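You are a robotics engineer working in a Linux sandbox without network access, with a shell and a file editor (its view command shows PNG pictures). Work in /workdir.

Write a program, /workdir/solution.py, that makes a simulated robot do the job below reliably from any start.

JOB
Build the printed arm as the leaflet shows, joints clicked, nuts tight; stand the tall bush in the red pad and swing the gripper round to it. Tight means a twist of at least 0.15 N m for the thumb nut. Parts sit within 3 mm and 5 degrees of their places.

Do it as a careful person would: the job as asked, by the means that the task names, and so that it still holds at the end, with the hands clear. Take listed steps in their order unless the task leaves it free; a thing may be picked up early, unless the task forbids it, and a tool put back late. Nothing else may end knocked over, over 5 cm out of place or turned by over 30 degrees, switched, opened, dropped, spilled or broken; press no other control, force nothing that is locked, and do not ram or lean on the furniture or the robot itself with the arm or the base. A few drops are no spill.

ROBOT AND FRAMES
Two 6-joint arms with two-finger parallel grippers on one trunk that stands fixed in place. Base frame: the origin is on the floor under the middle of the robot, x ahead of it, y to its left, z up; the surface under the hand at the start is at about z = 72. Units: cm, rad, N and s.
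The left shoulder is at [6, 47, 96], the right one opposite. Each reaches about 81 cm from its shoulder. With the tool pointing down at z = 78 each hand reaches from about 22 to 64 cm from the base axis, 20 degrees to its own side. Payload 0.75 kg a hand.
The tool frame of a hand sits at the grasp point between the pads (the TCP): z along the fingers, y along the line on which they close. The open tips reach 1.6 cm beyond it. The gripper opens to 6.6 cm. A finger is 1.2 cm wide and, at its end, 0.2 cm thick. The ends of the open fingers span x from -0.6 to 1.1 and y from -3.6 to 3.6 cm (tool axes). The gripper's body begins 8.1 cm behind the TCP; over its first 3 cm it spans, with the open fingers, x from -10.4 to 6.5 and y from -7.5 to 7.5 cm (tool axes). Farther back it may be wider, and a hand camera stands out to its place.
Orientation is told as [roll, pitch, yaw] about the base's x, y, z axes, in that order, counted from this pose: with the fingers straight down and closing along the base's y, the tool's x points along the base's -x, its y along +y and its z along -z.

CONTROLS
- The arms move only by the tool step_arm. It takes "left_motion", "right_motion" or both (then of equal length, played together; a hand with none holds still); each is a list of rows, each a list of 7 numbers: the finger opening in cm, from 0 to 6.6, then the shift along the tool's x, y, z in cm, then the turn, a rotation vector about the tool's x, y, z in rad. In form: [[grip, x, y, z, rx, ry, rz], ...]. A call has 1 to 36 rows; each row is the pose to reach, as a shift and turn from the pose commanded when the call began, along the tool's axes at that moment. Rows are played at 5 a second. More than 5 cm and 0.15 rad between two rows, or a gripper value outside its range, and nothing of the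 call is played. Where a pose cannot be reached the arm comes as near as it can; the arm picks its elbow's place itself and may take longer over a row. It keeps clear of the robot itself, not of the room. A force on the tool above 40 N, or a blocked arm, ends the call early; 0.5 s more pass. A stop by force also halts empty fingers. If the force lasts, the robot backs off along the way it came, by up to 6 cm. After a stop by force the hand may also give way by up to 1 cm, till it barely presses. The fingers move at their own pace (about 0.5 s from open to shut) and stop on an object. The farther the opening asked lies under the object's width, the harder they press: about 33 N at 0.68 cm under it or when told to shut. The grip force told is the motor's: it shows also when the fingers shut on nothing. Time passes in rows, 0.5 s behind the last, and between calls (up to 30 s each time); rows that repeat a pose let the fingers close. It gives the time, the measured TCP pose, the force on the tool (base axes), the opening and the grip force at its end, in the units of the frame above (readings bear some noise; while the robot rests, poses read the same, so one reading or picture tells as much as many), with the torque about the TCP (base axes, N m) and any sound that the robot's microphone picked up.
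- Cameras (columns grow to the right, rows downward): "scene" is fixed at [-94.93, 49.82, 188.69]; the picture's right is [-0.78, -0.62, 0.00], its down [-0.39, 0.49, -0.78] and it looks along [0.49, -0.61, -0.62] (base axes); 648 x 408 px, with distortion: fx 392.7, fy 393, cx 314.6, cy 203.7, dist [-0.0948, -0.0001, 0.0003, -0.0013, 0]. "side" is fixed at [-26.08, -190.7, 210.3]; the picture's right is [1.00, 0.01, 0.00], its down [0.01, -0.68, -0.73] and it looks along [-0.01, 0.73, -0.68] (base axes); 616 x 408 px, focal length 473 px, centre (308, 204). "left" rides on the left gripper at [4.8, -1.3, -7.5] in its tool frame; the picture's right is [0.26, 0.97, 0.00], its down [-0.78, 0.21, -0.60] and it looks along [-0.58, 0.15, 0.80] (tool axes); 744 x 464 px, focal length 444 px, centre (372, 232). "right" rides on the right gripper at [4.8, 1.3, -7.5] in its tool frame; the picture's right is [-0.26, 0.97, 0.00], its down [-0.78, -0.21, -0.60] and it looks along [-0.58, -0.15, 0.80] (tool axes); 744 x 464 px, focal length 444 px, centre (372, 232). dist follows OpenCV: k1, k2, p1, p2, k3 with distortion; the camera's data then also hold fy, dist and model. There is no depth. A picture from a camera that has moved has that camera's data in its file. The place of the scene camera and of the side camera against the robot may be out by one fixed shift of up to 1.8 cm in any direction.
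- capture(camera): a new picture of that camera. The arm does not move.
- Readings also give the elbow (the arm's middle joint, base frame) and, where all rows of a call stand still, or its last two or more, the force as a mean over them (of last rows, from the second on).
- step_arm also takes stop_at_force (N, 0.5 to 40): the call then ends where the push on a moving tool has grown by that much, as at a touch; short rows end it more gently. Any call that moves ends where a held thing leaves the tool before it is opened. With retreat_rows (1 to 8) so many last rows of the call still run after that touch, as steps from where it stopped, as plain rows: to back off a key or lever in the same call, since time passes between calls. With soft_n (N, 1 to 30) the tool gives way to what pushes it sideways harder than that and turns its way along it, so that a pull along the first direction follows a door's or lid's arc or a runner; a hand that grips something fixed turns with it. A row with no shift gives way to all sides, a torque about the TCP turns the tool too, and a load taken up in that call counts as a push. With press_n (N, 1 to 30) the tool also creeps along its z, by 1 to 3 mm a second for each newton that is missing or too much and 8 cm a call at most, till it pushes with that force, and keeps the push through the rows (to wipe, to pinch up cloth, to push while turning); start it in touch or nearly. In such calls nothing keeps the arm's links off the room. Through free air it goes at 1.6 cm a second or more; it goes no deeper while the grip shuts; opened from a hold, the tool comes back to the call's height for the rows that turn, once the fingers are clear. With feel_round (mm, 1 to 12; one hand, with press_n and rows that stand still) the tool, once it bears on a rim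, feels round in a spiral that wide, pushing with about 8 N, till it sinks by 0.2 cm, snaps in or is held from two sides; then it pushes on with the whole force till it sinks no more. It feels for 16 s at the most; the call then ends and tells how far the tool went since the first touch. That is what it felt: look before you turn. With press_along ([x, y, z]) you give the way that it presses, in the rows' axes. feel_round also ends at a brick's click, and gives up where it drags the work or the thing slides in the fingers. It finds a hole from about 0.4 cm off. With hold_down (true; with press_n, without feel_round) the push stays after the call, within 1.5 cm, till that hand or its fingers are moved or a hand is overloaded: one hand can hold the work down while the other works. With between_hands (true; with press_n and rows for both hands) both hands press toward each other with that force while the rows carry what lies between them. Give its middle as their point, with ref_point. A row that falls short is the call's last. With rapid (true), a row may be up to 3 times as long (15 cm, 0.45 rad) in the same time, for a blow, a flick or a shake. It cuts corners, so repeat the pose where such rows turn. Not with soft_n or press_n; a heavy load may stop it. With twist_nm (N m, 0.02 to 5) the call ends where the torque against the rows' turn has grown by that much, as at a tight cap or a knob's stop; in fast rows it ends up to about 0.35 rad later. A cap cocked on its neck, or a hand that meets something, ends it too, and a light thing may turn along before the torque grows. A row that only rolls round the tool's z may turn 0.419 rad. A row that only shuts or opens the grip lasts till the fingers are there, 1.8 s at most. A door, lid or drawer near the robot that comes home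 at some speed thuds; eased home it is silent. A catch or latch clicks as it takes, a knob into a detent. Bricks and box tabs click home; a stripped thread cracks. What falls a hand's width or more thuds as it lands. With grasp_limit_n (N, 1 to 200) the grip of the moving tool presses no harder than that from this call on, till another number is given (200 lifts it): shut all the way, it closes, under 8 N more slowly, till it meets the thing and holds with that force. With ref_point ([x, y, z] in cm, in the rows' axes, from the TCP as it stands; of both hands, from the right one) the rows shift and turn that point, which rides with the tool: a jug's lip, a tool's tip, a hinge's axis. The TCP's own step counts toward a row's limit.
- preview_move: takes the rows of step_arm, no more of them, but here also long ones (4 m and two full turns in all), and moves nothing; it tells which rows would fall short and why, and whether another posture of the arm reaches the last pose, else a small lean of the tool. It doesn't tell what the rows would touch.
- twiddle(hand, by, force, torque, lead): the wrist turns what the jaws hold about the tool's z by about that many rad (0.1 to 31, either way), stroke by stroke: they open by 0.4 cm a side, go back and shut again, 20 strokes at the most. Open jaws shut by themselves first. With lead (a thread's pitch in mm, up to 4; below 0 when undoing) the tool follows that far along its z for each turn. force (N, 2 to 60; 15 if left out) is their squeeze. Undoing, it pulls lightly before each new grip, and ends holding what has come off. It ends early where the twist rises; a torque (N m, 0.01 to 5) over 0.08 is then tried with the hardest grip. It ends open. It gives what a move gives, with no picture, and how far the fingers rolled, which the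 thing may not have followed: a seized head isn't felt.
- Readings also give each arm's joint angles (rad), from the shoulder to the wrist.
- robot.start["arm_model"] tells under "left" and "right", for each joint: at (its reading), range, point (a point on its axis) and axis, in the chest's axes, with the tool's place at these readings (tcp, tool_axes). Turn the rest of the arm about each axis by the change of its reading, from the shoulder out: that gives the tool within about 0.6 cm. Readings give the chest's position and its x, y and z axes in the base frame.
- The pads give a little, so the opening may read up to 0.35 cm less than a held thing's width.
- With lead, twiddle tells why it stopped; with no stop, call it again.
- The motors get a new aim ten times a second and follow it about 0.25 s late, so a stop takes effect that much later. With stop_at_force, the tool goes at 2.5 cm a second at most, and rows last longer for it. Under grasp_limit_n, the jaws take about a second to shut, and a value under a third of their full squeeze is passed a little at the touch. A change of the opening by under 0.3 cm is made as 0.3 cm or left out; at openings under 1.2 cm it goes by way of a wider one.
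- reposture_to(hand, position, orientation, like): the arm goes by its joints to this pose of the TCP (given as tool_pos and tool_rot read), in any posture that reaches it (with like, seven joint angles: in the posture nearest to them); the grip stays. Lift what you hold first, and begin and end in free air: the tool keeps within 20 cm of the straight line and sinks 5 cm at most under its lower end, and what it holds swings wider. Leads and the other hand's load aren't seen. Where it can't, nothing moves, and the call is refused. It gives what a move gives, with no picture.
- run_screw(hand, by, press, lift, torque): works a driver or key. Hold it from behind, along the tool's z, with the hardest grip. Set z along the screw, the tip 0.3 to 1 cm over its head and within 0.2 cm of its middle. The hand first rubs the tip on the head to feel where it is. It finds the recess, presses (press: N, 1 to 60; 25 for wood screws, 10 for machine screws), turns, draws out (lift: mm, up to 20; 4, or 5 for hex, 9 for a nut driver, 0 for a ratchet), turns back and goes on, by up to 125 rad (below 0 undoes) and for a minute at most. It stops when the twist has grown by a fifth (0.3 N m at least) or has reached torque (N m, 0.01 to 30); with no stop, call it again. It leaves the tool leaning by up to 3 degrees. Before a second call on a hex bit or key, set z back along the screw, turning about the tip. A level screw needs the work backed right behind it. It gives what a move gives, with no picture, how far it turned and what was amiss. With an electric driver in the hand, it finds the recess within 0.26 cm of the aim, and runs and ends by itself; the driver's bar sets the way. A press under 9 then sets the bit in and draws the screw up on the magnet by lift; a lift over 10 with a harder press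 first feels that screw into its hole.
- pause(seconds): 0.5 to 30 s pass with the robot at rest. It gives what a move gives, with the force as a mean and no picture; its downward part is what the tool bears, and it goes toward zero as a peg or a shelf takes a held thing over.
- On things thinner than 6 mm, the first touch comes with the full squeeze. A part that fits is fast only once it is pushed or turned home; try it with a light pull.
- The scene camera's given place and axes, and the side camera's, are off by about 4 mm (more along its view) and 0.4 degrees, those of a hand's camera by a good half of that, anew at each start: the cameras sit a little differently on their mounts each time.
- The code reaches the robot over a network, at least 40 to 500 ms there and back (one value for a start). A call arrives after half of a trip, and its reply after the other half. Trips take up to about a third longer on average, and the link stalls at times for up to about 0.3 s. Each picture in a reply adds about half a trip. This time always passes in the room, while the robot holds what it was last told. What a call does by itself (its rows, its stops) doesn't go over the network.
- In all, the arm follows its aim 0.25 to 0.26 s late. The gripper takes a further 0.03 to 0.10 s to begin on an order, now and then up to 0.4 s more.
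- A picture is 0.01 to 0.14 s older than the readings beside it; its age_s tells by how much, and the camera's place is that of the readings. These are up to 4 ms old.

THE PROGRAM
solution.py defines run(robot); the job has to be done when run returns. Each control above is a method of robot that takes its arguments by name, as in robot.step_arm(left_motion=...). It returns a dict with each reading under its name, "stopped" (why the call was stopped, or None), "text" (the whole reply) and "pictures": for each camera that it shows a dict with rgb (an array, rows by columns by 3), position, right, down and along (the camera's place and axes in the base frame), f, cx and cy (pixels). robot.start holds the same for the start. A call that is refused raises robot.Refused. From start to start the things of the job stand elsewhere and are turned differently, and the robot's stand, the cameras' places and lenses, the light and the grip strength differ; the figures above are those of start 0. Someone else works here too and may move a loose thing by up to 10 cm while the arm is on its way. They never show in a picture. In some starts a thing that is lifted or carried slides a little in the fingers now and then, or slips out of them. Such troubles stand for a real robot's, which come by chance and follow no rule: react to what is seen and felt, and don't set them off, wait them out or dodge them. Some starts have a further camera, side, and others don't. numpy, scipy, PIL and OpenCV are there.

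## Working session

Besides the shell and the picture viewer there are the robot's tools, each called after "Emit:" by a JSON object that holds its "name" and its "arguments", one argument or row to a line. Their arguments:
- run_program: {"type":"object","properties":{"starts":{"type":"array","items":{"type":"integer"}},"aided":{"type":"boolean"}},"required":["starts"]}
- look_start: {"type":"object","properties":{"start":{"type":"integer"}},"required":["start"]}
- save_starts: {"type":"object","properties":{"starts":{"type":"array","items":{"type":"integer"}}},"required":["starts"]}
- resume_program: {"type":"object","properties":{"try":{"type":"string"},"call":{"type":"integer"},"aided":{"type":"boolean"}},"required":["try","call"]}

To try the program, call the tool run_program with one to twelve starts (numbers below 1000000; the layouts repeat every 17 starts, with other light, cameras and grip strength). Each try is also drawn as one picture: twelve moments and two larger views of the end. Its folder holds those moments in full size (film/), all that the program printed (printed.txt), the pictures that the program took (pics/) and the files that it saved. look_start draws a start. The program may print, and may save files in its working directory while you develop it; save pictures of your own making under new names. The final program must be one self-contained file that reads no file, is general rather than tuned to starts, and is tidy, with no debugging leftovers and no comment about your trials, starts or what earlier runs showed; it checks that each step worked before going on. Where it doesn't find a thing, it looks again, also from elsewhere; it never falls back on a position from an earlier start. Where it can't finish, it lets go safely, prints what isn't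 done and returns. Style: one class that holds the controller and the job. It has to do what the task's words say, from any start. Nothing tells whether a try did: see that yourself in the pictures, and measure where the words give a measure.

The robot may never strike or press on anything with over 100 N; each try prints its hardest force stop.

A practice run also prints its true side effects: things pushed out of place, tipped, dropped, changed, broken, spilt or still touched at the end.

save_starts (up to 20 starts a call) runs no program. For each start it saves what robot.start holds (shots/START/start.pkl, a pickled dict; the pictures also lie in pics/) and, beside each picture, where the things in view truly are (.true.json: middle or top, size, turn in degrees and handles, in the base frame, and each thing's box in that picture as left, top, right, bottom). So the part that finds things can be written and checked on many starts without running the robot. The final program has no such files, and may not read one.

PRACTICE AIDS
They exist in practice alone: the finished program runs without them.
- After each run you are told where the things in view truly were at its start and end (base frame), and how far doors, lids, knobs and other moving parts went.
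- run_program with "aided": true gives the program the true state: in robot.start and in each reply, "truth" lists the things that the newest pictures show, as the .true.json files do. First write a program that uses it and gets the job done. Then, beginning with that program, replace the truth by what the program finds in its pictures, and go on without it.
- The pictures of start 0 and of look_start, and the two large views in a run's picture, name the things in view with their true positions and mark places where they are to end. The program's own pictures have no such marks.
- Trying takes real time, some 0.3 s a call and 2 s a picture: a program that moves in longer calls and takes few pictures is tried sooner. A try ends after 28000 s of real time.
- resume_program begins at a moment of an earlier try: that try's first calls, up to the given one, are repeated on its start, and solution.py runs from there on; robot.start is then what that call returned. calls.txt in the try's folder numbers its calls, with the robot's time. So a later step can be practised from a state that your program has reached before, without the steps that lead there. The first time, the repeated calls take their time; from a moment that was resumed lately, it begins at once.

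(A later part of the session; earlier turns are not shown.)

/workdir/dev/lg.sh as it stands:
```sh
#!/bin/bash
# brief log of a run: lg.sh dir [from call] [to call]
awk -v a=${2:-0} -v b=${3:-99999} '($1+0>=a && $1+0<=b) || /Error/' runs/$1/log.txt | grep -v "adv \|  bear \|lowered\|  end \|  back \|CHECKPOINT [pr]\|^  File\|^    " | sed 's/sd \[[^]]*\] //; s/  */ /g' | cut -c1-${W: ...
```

```bash
cd /workdir; cat src/p4.py; cat dev/harness.py dev/main.py
```

```text
    # -------------------------------------------------------------- moving

    def listen(self, reply):
        self.sounds |= {sound for sound in ("snap", "pop", "thud") if sound in reply["text"]}
        return reply

    def take(self, reply):
        for hand, arm in self.arms.items():
            self.moved(hand, tool_reading(reply, hand), joint_reading(reply, hand))
            arm.opening = max(0.0, reply[hand + "_grip_width"])
        return self.listen(reply)

    def lead(self, hand):
        """How far the command of each joint lies ahead of its reading."""
        arm = self.arms[hand]
        return backward(arm.shoulder, arm.aim, arm.joints) - arm.joints

    def play(self, hand, poses, grip=None, touching=False, **options):
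        """Commands the tool through poses.

        way tells to which side of its friction each joint is loaded, and rest is the lead of its
        command that would hold it in the middle.
        """
        arm = self.arms[hand]
        grips = np.broadcast_to(arm.grip if grip is None else grip, len(poses))
        rows = [[float(g), *map(float, twist_of(inverse(arm.aim) @ pose))] for g, pose in zip(grips, poses)]
        for step in np.diff(along(arm.shoulder, [arm.aim, *poses], arm.joints), axis=0):
            arm.way = np.clip(arm.way + step / FRICTION, -1, 1)
        reply = self.take(self.robot.step_arm(**{hand + "_motion": rows}, **options))
        arm.grip, arm.aim = grips[-1], poses[-1]
        astray = norm(tool_reading(reply, hand)[:3, 3] - arm.aim[:3, 3]) > 6 and not touching and not reply["stopped"]
        if reply["stopped"] or astray:
            arm.aim, arm.rest, arm.way = tool_reading(reply, hand), DROOP, np.clip(-DROOP / FRICTION, -1, 1)
        elif not touching:
            arm.rest = np.clip(self.lead(hand) - arm.way * FRICTION, DROOP - 0.035, DROOP + 0.035)
        for name in self.held(hand):
            if "left the tool" in reply["text"] or arm.opening < max(arm.width - 0.6, 0.15):
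                self.lose(name)
                raise Setback(f"the {kind_of(name)} slipped out of the {hand} hand")
        if astray:
            raise Setback(f"the {hand} arm didn't get where it was sent")
        return reply

    def follow(self, hand, corners, pace=1.0, grip=None, **options):
        """Commands the joints along straight lines through corners, starting and ending gently."""
        arm = self.arms[hand]
        path = densify([backward(arm.shoulder, arm.aim, arm.joints), *corners], 0.02)
        poses = chain(arm.shoulder, path)[-1]
        steps = np.array([twist_of(step) for step in inverse(poses[:-1]) @ poses[1:]])
        cost = np.max([norm(steps[:, :3], axis=1) / 4, norm(steps[:, 3:], axis=1) / 0.125,
                       np.abs(np.diff(path, axis=0)).max(1) / 0.2], 0)
        cost = np.r_[0, np.cumsum(cost + 1e-9)] / pace
        count = int(cost[-1] + min(2, 3 * cost[-1])) + 1
        speeds = np.minimum(np.minimum(np.arange(count) + 1, count - np.arange(count)), 3)
        marks = cost[-1] * np.cumsum(speeds) / speeds.sum()
        poses = chain(arm.shoulder, np.array([np.interp(marks, cost, angles) for angles in path.T]).T)[-1]
        if grip is not None and grip != arm.grip:
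            poses = np.r_[[arm.aim], poses]
        for part in np.array_split(poses, 1 + (len(poses) - 1) // 35):
            reply = self.play(hand, part, grip, **options)
            if reply["stopped"]:
                break
        return reply

    def reading_for(self, hand, joints):
        return joints - self.bend(hand, joints - self.bend(hand, joints))

    def obstacles(self, skip=()):
        """The things that no hand holds."""
        names = [name for name in self.things() if name not in skip and self.root(name) not in self.arms]
        return [(PLATFORM, HERE)] + [(self.nodes[name].kind.body, self.pose(name)) for name in names]

    def held(self, hand):
        return [name for name in self.things() if self.nodes[name].parent == hand]

    def load(self, hand):
        """What a hand holds, with its pose in the tool's frame."""
        return [(self.nodes[name].kind.body, self.between(hand, name)) for name in self.held(hand)]

    def room(self, hand, joints, obstacles, opening=None, load=(), enough=2.5):
        """For a stack of true joint angles, the arm's least distance from the table and from obstacles."""
        frames = chain(self.arms[hand].shoulder, joints)
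        opening = self.arms[hand].opening if opening is None else opening
        parts = [(jaws(round(opening, 1)), frames[-1], 0.0), (palm(hand), frames[-1], 0.6), (LINK, frames[3], 1.0)]
        room = np.full(len(frames[0]), enough)
        for body, poses, spare in parts + [(body, frames[-1] @ held, 0.0) for body, held in load]:
            room = np.minimum(room, carry(poses, body.corners)[..., 2].min(1) - TABLE - spare)
            middles = carry(poses, [body.centre])[:, 0]
            for other, place in obstacles:
                if norm(middles - carry(place, other.centre), axis=1).min() < body.radius + other.radius + enough:
                    room = np.minimum(room, gaps(body, inverse(place) @ poses, other, enough + spare) - spare)
        return room

    def other_arm(self, hand):
        other = OTHER[hand]
        return self.arm_bodies(other) + [(body, self.pose(other) @ held) for body, held in self.load(other)]

    def route(self, hand, goal, opening):
        """Corners of a free way to true joint angles, or None."""
        shoulder, start = self.arms[hand].shoulder, self.joints(hand)
        obstacles, load = self.obstacles() + self.other_arm(hand), self.load(hand)
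        ends = [forward(shoulder, joints) for joints in (start, goal)]
        least = self.room(hand, np.array([start, goal]), obstacles, opening, load)

        @lru_cache(maxsize=None)
        def free(first, last, slope):
            path = densify([first, last], 0.04)
            places = chain(shoulder, path)[-1][:, :3, 3]
            needed = [room - 0.2 + slope * norm(places - end[:3, 3], axis=1) for room, end in zip(least, ends)]
            return np.all(self.room(hand, path, obstacles, opening, load) >= np.minimum(np.min(needed, 0), 11 * slope))

        def exits(pose, joints, slope):
            away = [shift(z=rise) @ pose @ shift(z=-back) for rise, back in ((0, 7), (7, 0), (8, 8), (16, 5), (24, 12), (12, 18))]
            away += [shift(*6 * unit(np.array(way))) @ pose for way in product((-1, 0, 1), (-1, 0, 1), (0.2, 1)) if slope < 0.2]
            return [joints] + [q for q in (backward(shoulder, pose, joints) for pose in away) if slack(q) > 0]

        high = [[], [backward(shoulder, parked(hand))], [(start + goal) / 2 + [0, -0.45, 0.1, 0, 0, 0]]]
        for slope in (0.2, 0.12, 0.06):
            ways = [[start, a, *via, b, goal] for a in exits(ends[0], start, slope) for b in exits(ends[1], goal, slope) for via in high]
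            for way in sorted(ways, key=lambda way: norm(np.diff(way, axis=0) * TRAVEL, axis=1).sum()):
                legs = list(zip(map(tuple, way), map(tuple, way[1:])))
                if all(free(*leg, slope) for leg in (legs[0], legs[-1], *legs[1:-1])):
                    return way[1:]

    def park(self, hand):
        if norm(self.pose(hand) - parked(hand)) > 5:
            self.travel(hand, parked(hand), insist=False)

    def travel(self, hand, pose, grip=None, insist=True):
        """Goes to a pose by a free way; arrives within a centimetre or so."""
        arm = self.arms[hand]
        goal, opening = backward(arm.shoulder, pose), arm.opening if grip is None else max(grip, arm.opening)
        way = self.route(hand, goal, opening)
        if way is None and insist:
            self.park(OTHER[hand])
            way = self.route(hand, goal, opening)
        if way is None:
            raise Setback(f"no free way for the {hand} arm")
        last = [corner for corner in [self.joints(hand), *way] if norm(corner - goal) > 1e-6][-1:] or [goal]
        corners = [self.reading_for(hand, corner) + DROOP for corner in way]
        corners[-1] = corners[-1] + FRICTION * np.clip((goal - last[0]) / 0.02, -1, 1)
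        if self.follow(hand, corners, grip=grip)["stopped"]:
            raise Setback(f"the {hand} arm was stopped on its way")
        arm.aim = blend(arm.aim, forward(arm.shoulder, arm.joints + DROOP + arm.way * FRICTION), 0.4)
        arm.rest = self.lead(hand) - arm.way * FRICTION

    def facing(self, hand, point, distance_, axes, row=120):
        """The tool's pose, with these axes, from which a point shows in a row of the picture."""
        ray = carry(self.nodes[hand + " camera"].local, distance_ * unit(np.array([0, (row - 232) / 444, 1])))
        return shift(*(point - carry(axes, ray))) @ axes

    def stride(self, hand, steps, pace, grip=None, push=None, **options):
        """Turns the joints by steps, with the command of each ahead by its friction.

        push is a force and its point, for a tool that bears on something on its way.
        """
        arm, corners = self.arms[hand], []
        at, way = arm.joints + arm.rest, arm.way
        for step in steps:
            step = step * ((step * way > 0) | (np.abs(step) > 0.0008))
            way = np.where(step != 0, np.sign(step), way)
            lead = way * FRICTION + (self.strain(hand, at + self.bend(hand, at), *push) if push else 0)
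            corners += [at + lead, at + step + lead]
            at = at + step
        return self.follow(hand, corners + [at] * bool(push), pace, grip, touching=bool(push), **options)

    def strain(self, hand, joints, force, point):
        """The lead of each joint's command that makes the tool push with a force at a point."""
        return jacobian(self.arms[hand].shoulder, joints).T @ np.r_[force, np.cross(point, force)] / STIFFNESS

    def glide(self, hand, pose, pace=0.4, grip=None, **options):
        """Goes straight to a nearby pose."""
        now, joints = self.pose(hand), self.joints(hand)
        miss = twist_of(inverse(now) @ pose)
        count = 1 + int(norm(miss[:3]) / 1.5 + norm(miss[3:]) / 0.15)
        path = along(self.arms[hand].shoulder, [blend(now, pose, n / count) for n in range(count + 1)], joints)
        return self.stride(hand, np.diff(path, axis=0), pace, grip, **options)

    def nudge(self, hand, pose, point):
        """A small step toward a pose, most exact at a point; shoulder and elbow aren't reversed for a trifle."""
        arm, at, weights = self.arms[hand], shift(*point), np.array([1, 1, 1, 7, 7, 7])
        miss = np.r_[weights * twist_of(inverse(at) @ pose @ inverse(self.pose(hand)) @ at), np.zeros(6)]
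        rates = np.r_[weights[:, None] * (adjoint(inverse(at)) @ jacobian(arm.shoulder, self.joints(hand))), 2 * np.eye(6)]
        stiff = np.sign(arm.way) * [0, 1, 1, 0, 0, 0]
        step = lsq_linear(rates, miss, (np.where(stiff > 0, 0, -1), np.where(stiff < 0, 0, 1)))
        if step.cost > 0.03:
            step = lsq_linear(rates, miss)
        return self.stride(hand, [step.x], 0.2)

    def advance(self, hand, goal, point, axis, till=0.0, patience=4):
        """Steps along an axis that ends at a goal of the tool, till so far from it; False where it stalls.

        The point, in the tool's frame, is the one to keep on the line.
        """
        arm, stalls, nearest = self.arms[hand], 0, np.inf
        for _ in range(40):
            miss = carry(goal, point) - carry(self.pose(hand), point)
            left, stalls = miss @ axis, stalls + 1
            if left < nearest - 0.08:
                stalls, nearest, rest = 0, left, arm.rest
            self.trace(hand, left, miss - left * axis)
            if left < till + 0.06 or stalls >= patience:
                break
            wanted = max(till, left - 0.3) * axis + 0.3 * (miss - left * axis)
            if self.nudge(hand, shift(*-wanted) @ goal, carry(self.pose(hand), point))["stopped"]:
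                return False
        arm.rest = rest
        return left < till + 0.06

    def trace(self, *values):
        pass

    def grip(self, hand, opening):
        return self.play(hand, [self.arms[hand].aim] * 2, opening)

    def bear(self, hand, pose, force, point, pace=0.15, **options):
        """Aims for a pose while the tool, which touches something at a point, pushes on it with a force."""
        arm, joints = self.arms[hand], self.joints(hand)
        goal, lead = arm.joints + backward(arm.shoulder, pose, joints) - joints, self.strain(hand, joints, force, point)
        return self.follow(hand, [goal + arm.rest + lead + np.clip(lead, -FRICTION, FRICTION)], pace, touching=True, **options)

# ---------------------------------------------------------------- dev harness
import pickle, time, os, json, traceback
np.set_printoptions(linewidth=200, suppress=True, precision=2)
class Proxy:
    def __init__(s, robot): s.r=robot; s.n=0; s.t=0; s.start=robot.start; s.Refused=robot.Refused; s.b=None; s.truth=None
    def __getattr__(s, name):
        f=getattr(s.r,name)
        def call(**k):
            s.n+=1; r=f(**k); s.t=r.get('t',s.t)
            if r.get('truth'): s.truth=r['truth']
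            extra=[l for l in r['text'].split('\n') if l and not l.startswith(('left_','right_','t:','chest','left joints','right joints','stops so far'))]
            if extra and (name!='capture' or 'heard' in r['text']): s.b.log('   !',name,' | '.join(extra)[:300],[k for k in r if not k.startswith(('left','right')) and k not in('t','text','pictures','stopped','truth','chest position','chest axes')])
            return r
        return call
def overlay(view,results,S=1):
    im=cv2.resize(np.clip(view.rgb,0,255).astype(np.uint8)[:,:,::-1].copy(),None,fx=S,fy=S,interpolation=cv2.INTER_CUBIC)
    for name,r in results:
        if r is None: continue
        px,n,_=edge_terms(view,r.pose,r.edges); o,w=match(view,px,n,1.0)
        for p,ww in zip(px,w): cv2.circle(im,tuple(np.round(((p+.5)*S-.5)*16).astype(int)),14,(255,0,255) if ww>.25 else (0,255,255),-1,cv2.LINE_AA,4)
        cv2.putText(im,'%s %.2f'%(name,r.score),tuple((np.clip(px.mean(0),[0,12],[650,460])*S).astype(int)),0,0.5,(0,0,255),1,cv2.LINE_AA)
    return im
_view_of=view_of
def view_of(p):
    v=_view_of(p); v.rgb=np.asarray(p['rgb']); v.res=[]; return v
class Dev(ArmBuilder):
    def log(s,*a):
        with open('log.txt','a') as f: print('%d %.0f'%(s.robot.n,s.robot.t),*a,file=f)
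    def report(s,view,name,r):
        if r is not None: view.res.append((name,r))
    def snap(s,hand):
        s.flush(); v=super().snap(hand); v.n=s.robot.n; s.last=v; return v
    def flush(s):
        v=getattr(s,'last',None); s.last=None
        if v is not None and v.res:
            os.makedirs('ov',exist_ok=True); cv2.imwrite('ov/%04d.jpg'%v.n,overlay(v,v.res,2),[1,88])
            with open('fits.txt','a') as f: print(v.n,v.hand,'; '.join('%s %.2f n%d sc%.1f su%.1f'%(n,r.score,len(r.edges),r.scatter,r.surprise) for n,r in v.res),file=f)
    def save(s,tag=''):
        s.flush(); d={k:v for k,v in s.__dict__.items() if k not in('robot','last')}
        d['nodes']={n:Record(**{**v.__dict__,'kind':bool(v.kind)}) for n,v in s.nodes.items()}
        d['arms']={n:Record(**{**a.__dict__,'view':Record(centre=a.view.centre,focus=a.view.focus,size=a.view.size)}) for n,a in s.arms.items()}
        os.makedirs('ck',exist_ok=True); pickle.dump(d,open('ck/%d.pkl'%s.robot.n,'wb')); s.log('CHECKPOINT',tag)
def dev_builder(robot):
    P=Proxy(robot); cfg=open('/workdir/dev/resume.txt').read().split()
    if cfg and robot.start.get('t',1)>0:
        b=Dev.__new__(Dev); b.__dict__.update(pickle.load(open('/workdir/runs/%s/ck/%s.pkl'%tuple(cfg[:2]),'rb'))); b.robot=P; P.n=int(cfg[1])
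        for n,v in b.nodes.items(): v.kind=KINDS[kind_of(n)] if v.kind else None
        b.resumed=True
        for k,v in dict(sounds=set(),failures=Counter(),rests={n:[KINDS[kind_of(n)].rest] for n in NAMES}).items(): b.__dict__.setdefault(k,v)
    else: b=Dev(P); b.resumed=False
    P.b=b
    return b
def _play(s,hand,poses,grip=None,touching=False,**o):
    before=s.arms[hand].joints; r=ArmBuilder.play(s,hand,poses,grip,touching,**o)
    with open('leads.txt','a') as f: print(json.dumps([s.robot.n,hand,bool(touching),len(s.load(hand)),len(poses),list(s.arms[hand].joints),list(s.arms[hand].joints-before),list(s.lead(hand)),list(s.arms[hand].rest)]),file=f)
    return r
Dev.play=_play
def _trace(s,hand,left,side): s.log('     adv %.1f'%(left*10),side*10,'rest',(s.arms[hand].rest*1000).round(0))
Dev.trace=_trace

def _tru(b,near):
    t=min(b.robot.truth,key=lambda t:norm(np.subtract(t['centre'],near))) if b.robot.truth else None
    return '' if not t else '%s y%s t%s'%(t['centre'],t.get('yaw'),t.get('tilt'))
def _trace2(s,task,tag,r=None):
    extra=''
    if r: extra='F %s'%np.round(r[task.hand+'_force'])
    elif tag in('above','looked','released','leaning'): extra='sd %s hub %.1f %s'%((np.sqrt(np.diag(s.doubt_between(task.parent,task.name)))*[10,10,10,57,57,57]).round(1),np.degrees(twist_of(inverse(HUB_START)@s.between('stand','hub'))[5]),_tru(s,carry(s.pose(task.name),s.nodes[task.name].kind.body.centre)))
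    if tag=='plan': G=grasps_of(task.kind); extra='%s to %s %.1f '%(task.name,task.parent,task.cost)+' '.join('%s w%.1f t%d r%d%s'%(h,G[n].width,np.degrees(G[n].tilt),G[n].roll,'' if p is None else ' @%s'%p[:3,3].round()) for h,n,p in task.holds)
    if tag=='picked': extra='open %.2f inhand %s'%(s.arms[task.hand].opening,(twist_of(grasps_of(task.kind)[task.holds[-1][1]].pose@s.between(task.hand,task.name))*[10,10,10,57,57,57]).round(1))
    if tag.startswith('back'): extra=_tru(s,s.pose(task.name)[:3,3])
    m='' if tag.startswith(('plan','picked')) else (s.miss(task)*[10,10,10,57,57,57]).round(1)
    s.log(' ',tag,m,extra)
    if tag in('picked','released'): s.phase=tag; s.save(tag+' '+task.name)
Dev.trace2=_trace2
def _trace3(s,e): s.log('  SETBACK' if isinstance(e,Exception) else '  NOTE',e)
Dev.trace3=_trace3
def run(robot):
    b=dev_builder(robot); t0=time.time()
    cfg=dict(l.split('=') for l in open('/workdir/dev/cfg.txt').read().split())
    try:
        if not b.resumed: b.survey(NAMES,True); b.done=0; b.phase=None; b.save('survey')
        if b.phase=='picked':
            try: (b.lay if b.task.parent=='table' else b.insert)(b.task)
            except Setback as e: b.trace3(e); b.persist(b.recover)
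        while b.done<int(cfg.get('till',16)):
            if not b.phase: b.task=None; b.failures.clear()
            try:
                if b.done not in eval(cfg.get('skip','()')): b.persist(b.mount,STEPS[b.done])
            except RuntimeError as e:
                b.log('FAILED',e)
                if 'nut' not in STEPS[b.done].kind: raise
                b.persist(b.recover)
            b.done+=1; b.phase=None; b.save('step %d real %.0f cpu %.0f'%(b.done,time.time()-t0,time.process_time()))
        if b.done==16: b.persist(b.serve); b.log('ALL DONE')
    except Exception: b.log(traceback.format_exc()[-900:])
    try: b.persist(b.recover)
    except Exception: b.log(traceback.format_exc()[-900:])
    b.flush()
```

```bash
cd /workdir; cat src/p3.py
```

```text
def amended(record, **changes):
    return Record(**{**vars(record), **changes})


def costs_of(ways):
    return {key: way.cost for key, way in ways.items()}


def ranked(costs, hand):
    """The numbers of a hand's grasps, the cheapest first."""
    return np.array(sorted((n for owner, n in costs if owner == hand), key=lambda n: costs[hand, n]), int)


def merged(*tables):
    """The cheapest way of several tables for each hand and grasp that has one."""
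    entries = sorted((entry for table in tables for entry in table.items()), key=lambda entry: -entry[1].cost)
    return {key: way for key, way in entries if way.cost < np.inf}


def cheapest(costs, ways):
    """The least sum of a grasp's cost and of its way's, and that hand and grasp."""
    return min(((cost + ways[key].cost, key) for key, cost in costs.items() if key in ways), default=(np.inf, None))


class Setback(Exception):
    """A step went wrong in a way that another try may mend."""


class ArmBuilder:
    """The controller and the job.

    A node is a hand, a camera or a thing. Each but a hand has a pose in its parent's frame, and
    each has six places in the filter's state for the twist by which that pose is corrected.
    """

    def __init__(self, robot):
        self.robot, self.task = robot, None
        self.state, self.doubt = np.zeros(0), np.zeros((0, 0))
        self.nodes, self.arms, self.sounds, self.failures = {}, {}, set(), Counter()
        self.rests = {name: [KINDS[kind_of(name)].rest] for name in NAMES}
        for hand, side in (("left", -1), ("right", 1)):
            shoulder = np.add(robot.start["chest position"], [6, -47 * side, 0])
            read, picture = tool_reading(robot.start, hand), robot.start["pictures"][hand]
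            mount = inverse(read) @ frame(picture["right"], picture["down"], picture["along"], picture["position"])
            joints = backward(shoulder, read, joint_reading(robot.start, hand))
            self.arms[hand] = Record(shoulder=shoulder, mount=mount, joints=joints, aim=forward(shoulder, joints + DROOP),
                                     rest=DROOP, way=np.zeros(6),
                                     grip=OPEN, width=0.0, opening=robot.start[hand + "_grip_width"], errors=self.widen(ARM_ERRORS),
                                     view=view_of(picture), calibrated=False)
            self.add(hand, None, HERE, WANDER)
            self.add(hand + " camera", hand, mount, MOUNT)

    # -------------------------------------------------------------- the estimate

    def widen(self, sigmas):
        self.state = np.r_[self.state, np.zeros(len(sigmas))]
        self.doubt = block_diag(self.doubt, np.diag(np.square(sigmas)))
        return slice(len(self.state) - len(sigmas), len(self.state))

    def add(self, name, parent, local, sigmas, kind=None):
        self.nodes[name] = Record(parent=parent, local=local, slot=self.widen(sigmas), kind=kind, score=0.0, lost=False)

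    def things(self):
        return [name for name, node in self.nodes.items() if node.kind and not node.lost]

    def root(self, name):
        return name if self.nodes[name].parent in (None, "table") else self.root(self.nodes[name].parent)

    def bend(self, hand, joints):
        """By how much the joints truly stand off their readings."""
        arm = self.arms[hand]
        errors = self.state[arm.errors]
        return errors[:6] + errors[6:] * levers(arm.shoulder, joints)

    def joints(self, hand):
        return self.arms[hand].joints + self.bend(hand, self.arms[hand].joints)

    def pose(self, name):
        if name == "table":
            return shift(z=TABLE)
        node = self.nodes[name]
        base = self.pose(node.parent) if node.parent else forward(self.arms[name].shoulder, self.joints(name))
        return base @ node.local @ pose_of(self.state[node.slot])

    def rates(self, name):
        """The twist of a node in the base frame for a change of each place of the state."""
        if name == "table":
            return np.zeros((6, len(self.state)))
        node = self.nodes[name]
        rates = self.rates(node.parent or "table")
        rates[:, node.slot] = adjoint(self.pose(name))
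        if not node.parent:
            arm = self.arms[name]
            columns = jacobian(arm.shoulder, self.joints(name))
            rates[:, arm.errors] = np.c_[columns, columns * levers(arm.shoulder, arm.joints)]
        return rates

    def between(self, base, name):
        return inverse(self.pose(base)) @ self.pose(name)

    def link(self, base, name):
        """Like rates, for a node's pose against another's, in its own axes."""
        return adjoint(inverse(self.pose(name))) @ (self.rates(name) - self.rates(base))

    def doubt_between(self, base, name):
        link = self.link(base, name)
        return link @ self.doubt @ link.T

    def learn(self, base, name, pose, info, pull=0.0):
        """Takes in that a node lies at about this pose in another's frame."""
        before = self.state.copy()
        for _ in range(3):
            link, miss = self.link(base, name), twist_of(inverse(pose) @ self.between(base, name))
            gain = self.doubt @ link.T @ inverse(np.eye(6) + info @ link @ self.doubt @ link.T)
            self.state = before + gain @ (pull - info @ (miss + link @ (before - self.state)))
            if norm(miss[:3]) < 0.3 and norm(miss[3:]) < 0.02:
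                break
        self.doubt -= gain @ info @ link @ self.doubt
        self.doubt = (self.doubt + self.doubt.T) / 2

    def loosen(self, name, sigmas, about=HERE):
        """Takes in that a node may have shifted and turned, along and about the axes of a frame in it."""
        slot, axes = self.nodes[name].slot, adjoint(about)
        self.doubt[slot, slot] += axes * np.square(sigmas) @ axes.T

    def skid(self, name, amount):
        """Takes in that a thing may have slid and turned on the table."""
        pose = self.pose(name)
        self.loosen(name, ON_TABLE * [amount, amount, 1, 1, 1, amount], inverse(pose) @ shift(*pose[:3, 3]))

    def lose(self, name):
        """Takes in that a thing has fallen, and may lie anywhere on any side."""
        self.attach(name, "table")
        self.nodes[name].lost, self.rests[name] = True, rests_of(kind_of(name))

    def attach(self, name, parent):
        """From now on a thing moves with another parent."""
        node, link, local = self.nodes[name], self.link(parent, name), self.between(parent, name)
        self.doubt[node.slot] = link @ self.doubt
        self.doubt[:, node.slot] = self.doubt @ link.T
        node.parent, node.local, self.state[node.slot] = parent, local, 0

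    def put(self, name, parent, local, sigmas):
        """Starts a thing's estimate anew."""
        node = self.nodes[name]
        node.parent, node.local, node.lost = parent, local, False
        self.state[node.slot] = self.doubt[node.slot] = self.doubt[:, node.slot] = 0
        self.loosen(name, sigmas)

    def moved(self, hand, read, like):
        """Takes in a new reading of a tool's pose; what the model of the arm misses changes as it travels."""
        arm, slot = self.arms[hand], self.nodes[hand].slot
        joints = backward(arm.shoulder, read, like)
        kept = np.exp(-norm((joints - arm.joints) * TRAVEL))
        arm.joints = joints
        self.state[slot] *= kept
        self.doubt[slot] *= kept
        self.doubt[:, slot] *= kept
        self.loosen(hand, WANDER * np.sqrt(1 - kept ** 2))

    # -------------------------------------------------------------- looking

    def arm_bodies(self, hand, tool=None):
        """The jaws, the palm and the forearm of a hand, as it stands or at another pose."""
        arm = self.arms[hand]
        tool, joints = (self.pose(hand), self.joints(hand)) if tool is None else (tool, backward(arm.shoulder, tool))
        return [(jaws(round(arm.opening, 1)), tool), (palm(hand), tool), (LINK, chain(arm.shoulder, joints)[3][0])]

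    def snap(self, hand):
        """A new picture, with a mask of what no arm covers."""
        view, arm = view_of(self.listen(self.robot.capture(camera=hand))["pictures"][hand]), self.arms[hand]
        self.moved(hand, view.told @ inverse(arm.mount), arm.joints)
        view.hand, view.camera, arm.view = hand, hand + " camera", view
        view.free = ~grown(silhouette(view, jaws(round(arm.opening, 1)), self.between(view.camera, hand)), 6)
        return view

    def shown(self, view, body, pose, others, most=420):
        """The edges of a body that show; its pose and the others' count in the camera's frame."""
        edges = outline_from(body, inverse(pose)[:3, 3], most)
        points = carry(pose, edges[:, :3])
        keep = within(view, project(view, points), 6) & (points[:, 2] > 2)
        for other, place, margin in others:
            if keep.any():
                back = inverse(place)
                keep[keep] = ~hides(other, carry(back, points[keep]), back[:3, 3], margin)
        return edges[keep]

    def blockers(self, camera, hand, without=None):
        """All that may hide something from a hand's camera at a pose, in the camera's frame."""
        bodies = [(self.nodes[name].kind.body, self.pose(name), 0.0) for name in self.things() if name != without]
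        bodies += [(body, pose, 0.15) for body, pose in self.arm_bodies(OTHER[hand])]
        own = jaws(round(self.arms[hand].opening, 1)), self.between(hand + " camera", hand), 0.06
        return [own] + [(body, inverse(camera) @ pose, margin) for body, pose, margin in bodies]

    def track(self, view, name, slack_=0.0, start=HERE):
        """Fits a thing to a picture, from where it is thought to be."""
        body, camera = self.nodes[name].kind.body, self.pose(view.camera)
        others = self.blockers(camera, view.hand, name)
        result = fit(view, inverse(camera) @ self.pose(name) @ start, lambda pose: self.shown(view, body, pose, others),
                     self.doubt_between(view.camera, name) + np.diag(np.square(slack_) * np.ones(6)))
        if result:
            result.whole = len(result.edges) / max(1, len(outline_from(body, inverse(result.pose)[:3, 3], 420)))
        return result

    def study(self, view, first=()):
        """Learns from all things that a picture shows; gives the score of each that should show."""
        ranges = {name: carry(self.between(view.camera, name), self.nodes[name].kind.body.centre) for name in self.things()}
        sizes = {name: self.nodes[name].kind.body.radius / norm(at) for name, at in ranges.items()}
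        ahead = [name for name, at in ranges.items() if norm(at) < 45 and unit(at)[2] + sizes[name] > 0.7 and name != "leaflet"]
        scores = {}
        for name in sorted(ahead, key=lambda name: (name not in first, -sizes[name])):
            result = self.track(view, name)
            if result:
                scores[name] = result.score
                least = 0.22 if result.scatter < 3 and not self.loose(name) else 0.75 * self.nodes[name].kind.score
                if result.score > least and result.surprise < 6 and (len(result.edges) > 45 or result.scatter < 3):
                    self.learn(view.camera, name, result.pose, result.info, result.pull)
                elif self.loose(name) and len(result.edges) > 60 and result.whole > 0.7:
                    self.nodes[name].lost = True
                self.report(view, name, result)
        return scores

    def borne(self, name):
        """Whether a thing turns with the hub."""
        return name == "hub" or name in self.nodes and self.borne(self.nodes[name].parent)

    def hub_angle(self):
        return twist_of(inverse(HUB_START) @ self.between("stand", "hub"))[5]

    def swivel(self, angle, sigma):
        """Takes in that the hub has turned by about an angle."""
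        angle = np.clip(angle, min(0, -HUB_RANGE - self.hub_angle()), max(0, -self.hub_angle()))
        self.nodes["hub"].local = self.nodes["hub"].local @ turn(angle * Z)
        self.loosen("hub", [0, 0, 0, 0, 0, sigma])

    def find_hub(self, view):
        """Where what the hub bears fits a picture badly, tries the hub at its other angles."""
        names = [name for name in self.things() if self.borne(name) and not self.nodes[name].kind.round]
        hub, before = self.nodes["hub"], self.nodes["hub"].local

        def merit(angle):
            hub.local = before @ turn(angle * Z)
            results = [self.track(view, name, [0.05, 0.05, 0.02, 0.002, 0.002, 0.03]) for name in names]
            hub.local = before
            results = [result for result in results if result]
            return sum(result.score * len(result.edges) for result in results) / (60 + sum(len(result.edges) for result in results))

        here = merit(0)
        if here < GOOD:
            best, angle = max((merit(angle), angle) for angle in np.arange(0, -HUB_RANGE, -0.1) - self.hub_angle())
            if best > max(GOOD, 1.3 * here):
                self.swivel(angle, 0.06)

    def loose(self, name):
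        return self.nodes[name].parent == "table" and name not in ("stand", "leaflet")

    def look(self, hand, first=()):
        return self.study(self.snap(hand), first)

    def report(self, view, name, result):
        pass

    def calibrate(self, view):
        """Learns how the camera sits on its hand from the edges of the jaws."""
        body = jaws(round(self.arms[view.hand].opening, 2))
        result = fit(view, self.between(view.camera, view.hand), lambda pose: self.shown(view, body, pose, []),
                     self.doubt_between(view.camera, view.hand))
        if result and result.score > GOOD:
            self.learn(view.camera, view.hand, result.pose, result.info, result.pull)
            self.arms[view.hand].calibrated = True
        self.report(view, view.hand, result)

    def sightings(self, view, sort, rests):
        """Fits of a sort of thing in those parts of a picture that nothing known takes up."""
        camera = self.pose(view.camera)
        others = self.blockers(camera, view.hand)
        view.unclaimed = np.ones_like(view.free)
        for body, pose, margin in others:
            mask = view.free if margin else view.unclaimed
            mask &= ~grown(silhouette(view, body, pose), 4)
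        axes, found = adjoint(inverse(camera)) @ self.rates(view.camera), []
        for rest in rests:
            for pose in guesses(view, camera, sort, rest):
                back = adjoint(inverse(pose)) @ axes
                flat = adjoint(inverse(rest)) * np.multiply(ON_TABLE, [1, 1, 1, 1, 1, 0.01 if on_end(sort, rest) else 1])
                flat[:, 5] *= min(1, 5 * sort.step / sort.body.radius)
                doubt = anchored(back @ self.doubt @ back.T + flat @ flat.T, pose, sort.spot, sort.step)
                result = fit(view, pose, lambda at: self.shown(view, sort.body, at, others), doubt)
                if result:
                    result.rest = rest
                    found.append(result)
        return found

    def search(self, view, wanted):
        """Looks in a picture for things that are wanted, and enters those that it finds."""
        found = []
        for kind_ in dict.fromkeys(map(kind_of, wanted)):
            rests = max((self.rests[name] for name in wanted if kind_of(name) == kind_), key=len)
            found += [(kind_, result) for result in self.sightings(view, KINDS[kind_], rests)]
        for kind_, result in sorted(found, key=lambda entry: -entry[1].score):
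            sort = KINDS[kind_]
            names = [name for name in wanted if kind_of(name) == kind_ and name not in self.things()]
            shares = stands_out(view, sort, result.pose)
            if (names and result.score > sort.score and np.all(np.greater(shares, (sort.sighted, sort.filled, sort.bare)))
                    and self.vacant(sort.body, self.pose(view.camera) @ result.pose)):
                self.report(view, kind_ + "?", result)
                self.enter(view, names[0], result)
                view.unclaimed &= ~grown(silhouette(view, sort.body, result.pose), 4)

    def vacant(self, body, pose):
        middle = carry(pose, body.pieces[0].mean(0))
        return all(distance(self.nodes[name].kind.body, carry(inverse(self.pose(name)), middle)) > 0.3 for name in self.things())

    def enter(self, view, name, result):
        """Takes a thing that was found on the table into the estimate."""
        sort, rest = KINDS[kind_of(name)], result.rest
        pose = self.between("table", view.camera) @ result.pose @ inverse(rest)
        local = shift(*pose[:2, 3]) @ turn(bearing(pose[:3, 0]) * Z) @ rest
        if name not in self.nodes:
            self.add(name, "table", local, np.zeros(6), sort)
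        self.put(name, "table", local, np.zeros(6))
        self.loosen(name, ON_TABLE * [4, 4, 1, 1, 1, 0.01 if on_end(sort, rest) else 1], inverse(rest))
        if name != "leaflet":
            self.learn(view.camera, name, result.pose, result.info, result.pull)
        if name == "stand":
            self.add("hub", "stand", HUB_START, [0.02, 0.02, 0.02, 0.002, 0.002, 0.03], KINDS["hub"])
```

```bash
cd /workdir; W=170 dev/lg.sh 038_start20 660 | head -70
```

```text
661 1026 looked [-0.5 0.5 1.1 0.5 -0.1 0.1] hub 0.1 [53.0, -4.4, 97.2] y-75.0 t0
663 1034 rock 10 [-0.1 0.2 1.4 0.4 -0.2 0.2] F [-1. -1. 4.]
665 1040 rock 13 [-0.2 0.2 1.1 0.4 0.1 0.1] F [-3. 2. 6.]
667 1046 rock 16 [-0.1 0.2 1. 0.3 0.1 0. ] F [ 4. -6. 12.]
669 1052 rock 19 [-0.2 0.5 0.6 0.8 0.1 0.1] F [ 17. -14. 17.]
671 1058 ! step_arm heard: snap ['heard']
671 1058 rock 22 [-0.7 0.7 -1.8 0.9 0.5 -0.2] F [ 4. -4. 16.]
674 1060 looked [-0.6 0.8 -0.1 0.6 0.5 0.7] hub 0.1 [53.0, -4.4, 97.0] y-74.0 t0
678 1065 released [-0.3 0.7 -0.2 0.4 0.2 0.8] hub 0.0 [53.0, -4.4, 97.0] y-74.0 t0
678 1065 score 0.62 [-0.3 0.7 -0.2 0.4 0.2 0.8] 
678 1065 CHECKPOINT step 5 real 930 cpu 55
678 1065 plan motor to bracket 11.1 right w3.4 t35 r0 left w3.4 t10 r0 @[38. -1. 96.]
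708 1114 picked open 3.39 inhand [-0.8 0.9 1.7 -1.5 0.3 -0.2]
716 1132 above [ 0.9 0.4 43. 0.4 0.7 -0.1] hub -0.2 [53.7, -4.3, 101.3] y-75.0 t90
719 1134 leaning [-1.3 2.7 37.4 -0.3 2.4 -0.4] hub -0.3 [53.9, -4.0, 100.7] y-75.0 t89
721 1138 slide 0.0 [-0.1 -0.6 33. 0.5 3.8 -0.9] 
722 1140 slide 0.6 [-1.5 -1. 18.3 0.3 5.2 -0.6] 
724 1140 looked [-0.6 -0.3 17.3 0.5 5.1 0.4] hub -0.4 [53.6, -4.1, 98.7] y-74.0 t90
728 1143 leaning [-1. 0.5 21.2 0.1 0.6 -0. ] hub -0.4 [53.7, -4.1, 99.1] y-74.0 t90
731 1148 slide 0.0 [ 0.4 1.6 19.1 3.2 -0.1 0. ] 
732 1150 slide 0.6 [-0. 1.9 18.8 2.1 0.1 0.5] 
733 1151 slide 1.2 [-0.3 1.6 18.8 1.9 0.2 0.7] 
734 1152 slide 1.8 [-0.5 1.2 18.8 1.9 0.2 0.7] 
735 1154 slide 2.4 [-1.7 0.2 18.1 2.5 0.3 0.3] 
736 1155 slide 3.0 [-1.6 -0.1 18.2 2.9 0.1 0.2] 
737 1156 slide 3.6 [-1.5 -0.8 17.9 3.4 0.4 -0. ] 
738 1158 slide 4.2 [-1.6 -0.8 17.9 3.2 0.4 -0. ] 
739 1159 slide 4.8 [-1.6 -0.9 18.1 3.2 0.3 -0.2] 
740 1160 slide 5.4 [-1.5 -1. 18. 3.2 0.5 -0.1] 
743 1162 looked [ 0.2 0.1 17.6 2.6 -0.4 2.4] hub -0.3 [53.6, -4.1, 98.8] y-72.0 t93
748 1167 leaning [-0.2 3.5 19.7 4.1 -0.1 0.6] hub -0.3 [54.0, -4.1, 99.0] y-74.0 t94
750 1171 slide 0.0 [ 0.2 2.8 19.4 3.5 -0.2 0. ] 
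751 1173 slide 0.6 [ 0.1 3. 18.6 1.7 0.4 0.8] 
752 1174 slide 1.2 [-0.1 2.7 18.5 1.7 0.7 0.8] 
753 1175 slide 1.8 [-0.6 2.1 18.6 1.9 0.6 0.8] 
754 1177 slide 2.4 [-1.1 -0.3 17.6 2.3 0.7 0.2] 
755 1178 slide 3.0 [-1. -0.3 17.6 2.1 0.7 0.2] 
756 1179 slide 3.6 [-1.1 -0.4 17.6 2.1 0.5 0.2] 
757 1180 slide 4.2 [-1. -0.5 17.5 2.2 0.5 0.2] 
758 1182 slide 4.8 [-0.8 -0.5 17.6 1.8 0.5 0.4] 
759 1183 slide 5.4 [-1.1 -0.8 17.6 1.7 0.6 0.3] 
762 1184 looked [-0. 0.2 17. 1.9 -0.1 1.9] hub -0.3 [53.6, -4.1, 98.8] y-72.0 t92
767 1191 leaning [ 0.4 2.9 19.2 4.2 -0.6 0.2] hub -0.4 [53.9, -4.2, 99.0] y-74.0 t94
769 1195 slide 0.0 [ 0.4 1.8 19.1 3.3 0. 0. ] 
770 1196 slide 0.6 [-0.9 1.6 18.7 1.7 0.7 0.6] 
771 1197 slide 1.2 [-1.7 0.9 18.3 2. 0.8 0.6] 
772 1199 slide 1.8 [-1.9 0.5 18.3 1.9 0.8 0.7] 
773 1200 slide 2.4 [-1.6 0.5 18.4 2.4 0.6 0.6] 
774 1201 slide 3.0 [-1.8 0. 18.3 2.5 0.5 0.6] 
775 1202 slide 3.6 [-2. -0.7 18.2 3.1 0.6 0.3] 
776 1204 slide 4.2 [-1.7 -0.7 18.3 2.8 0.6 0.4] 
777 1205 slide 4.8 [-1.8 -0.7 18.3 2.5 0.6 0.3] 
778 1206 slide 5.4 [-1.7 -1. 18.4 1.9 0.5 0.5] 
781 1208 looked [ 0.4 0.2 17.7 1.7 -0. 3.1] hub -0.3 [53.6, -4.1, 98.8] y-71.0 t92
786 1214 leaning [-0.4 2.7 19.2 4.1 -0.4 0.6] hub -0.4 [53.9, -4.1, 99.0] y-74.0 t94
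788 1218 slide 0.0 [-0.4 1.7 19.5 3.6 -0.1 0.3] 
789 1219 slide 0.6 [-0.8 2. 19. 1.7 0.6 0.9] 
790 1221 slide 1.2 [-0.7 1.8 18.9 1.7 0.6 1.1] 
791 1222 slide 1.8 [-1.2 -0. 18.3 2. 0.6 0.7] 
792 1223 slide 2.4 [-1.5 -0.2 18.2 2.1 0.6 0.7] 
793 1224 slide 3.0 [-1.9 -0.2 18.1 2.1 0.6 0.4] 
794 1226 slide 3.6 [-1.5 -0.5 18.3 1.5 0.7 0.6] 
795 1227 slide 4.2 [-1.5 -0.7 18.2 1.7 0.7 0.6] 
796 1228 slide 4.8 [-1.4 -0.7 18.3 2.4 0.7 0.4] 
797 1230 slide 5.4 [-1.4 -0.9 18.1 2.5 1. 0.4] 
800 1231 looked [ 0.2 0.1 17.7 2.5 -0. 2.7] hub -0.3 [53.6, -4.1, 98.9] y-72.0 t93
802 1236 ! step_arm left hand out of reach, approached as far as the arm can: row 5 (row 5: joint 6 at its end (1 is at the shoulder); short by 0.6 cm and 0.017 rad) []
806 1242 above [-0.4 -2.9 41. 1.1 -0.6 1.3] hub -0.5 [53.4, -4.2, 101.1] y-73.0 t91
808 1242 leaning [-0.3 -2. 40.4 1.1 -0.7 1.5] hub -0.5 [53.4, -4.2, 101.1] y-73.0 t91
809 1245 slide 0.0 [-1.4 -4.7 19.5 -0.5 3. 1.9] 
```

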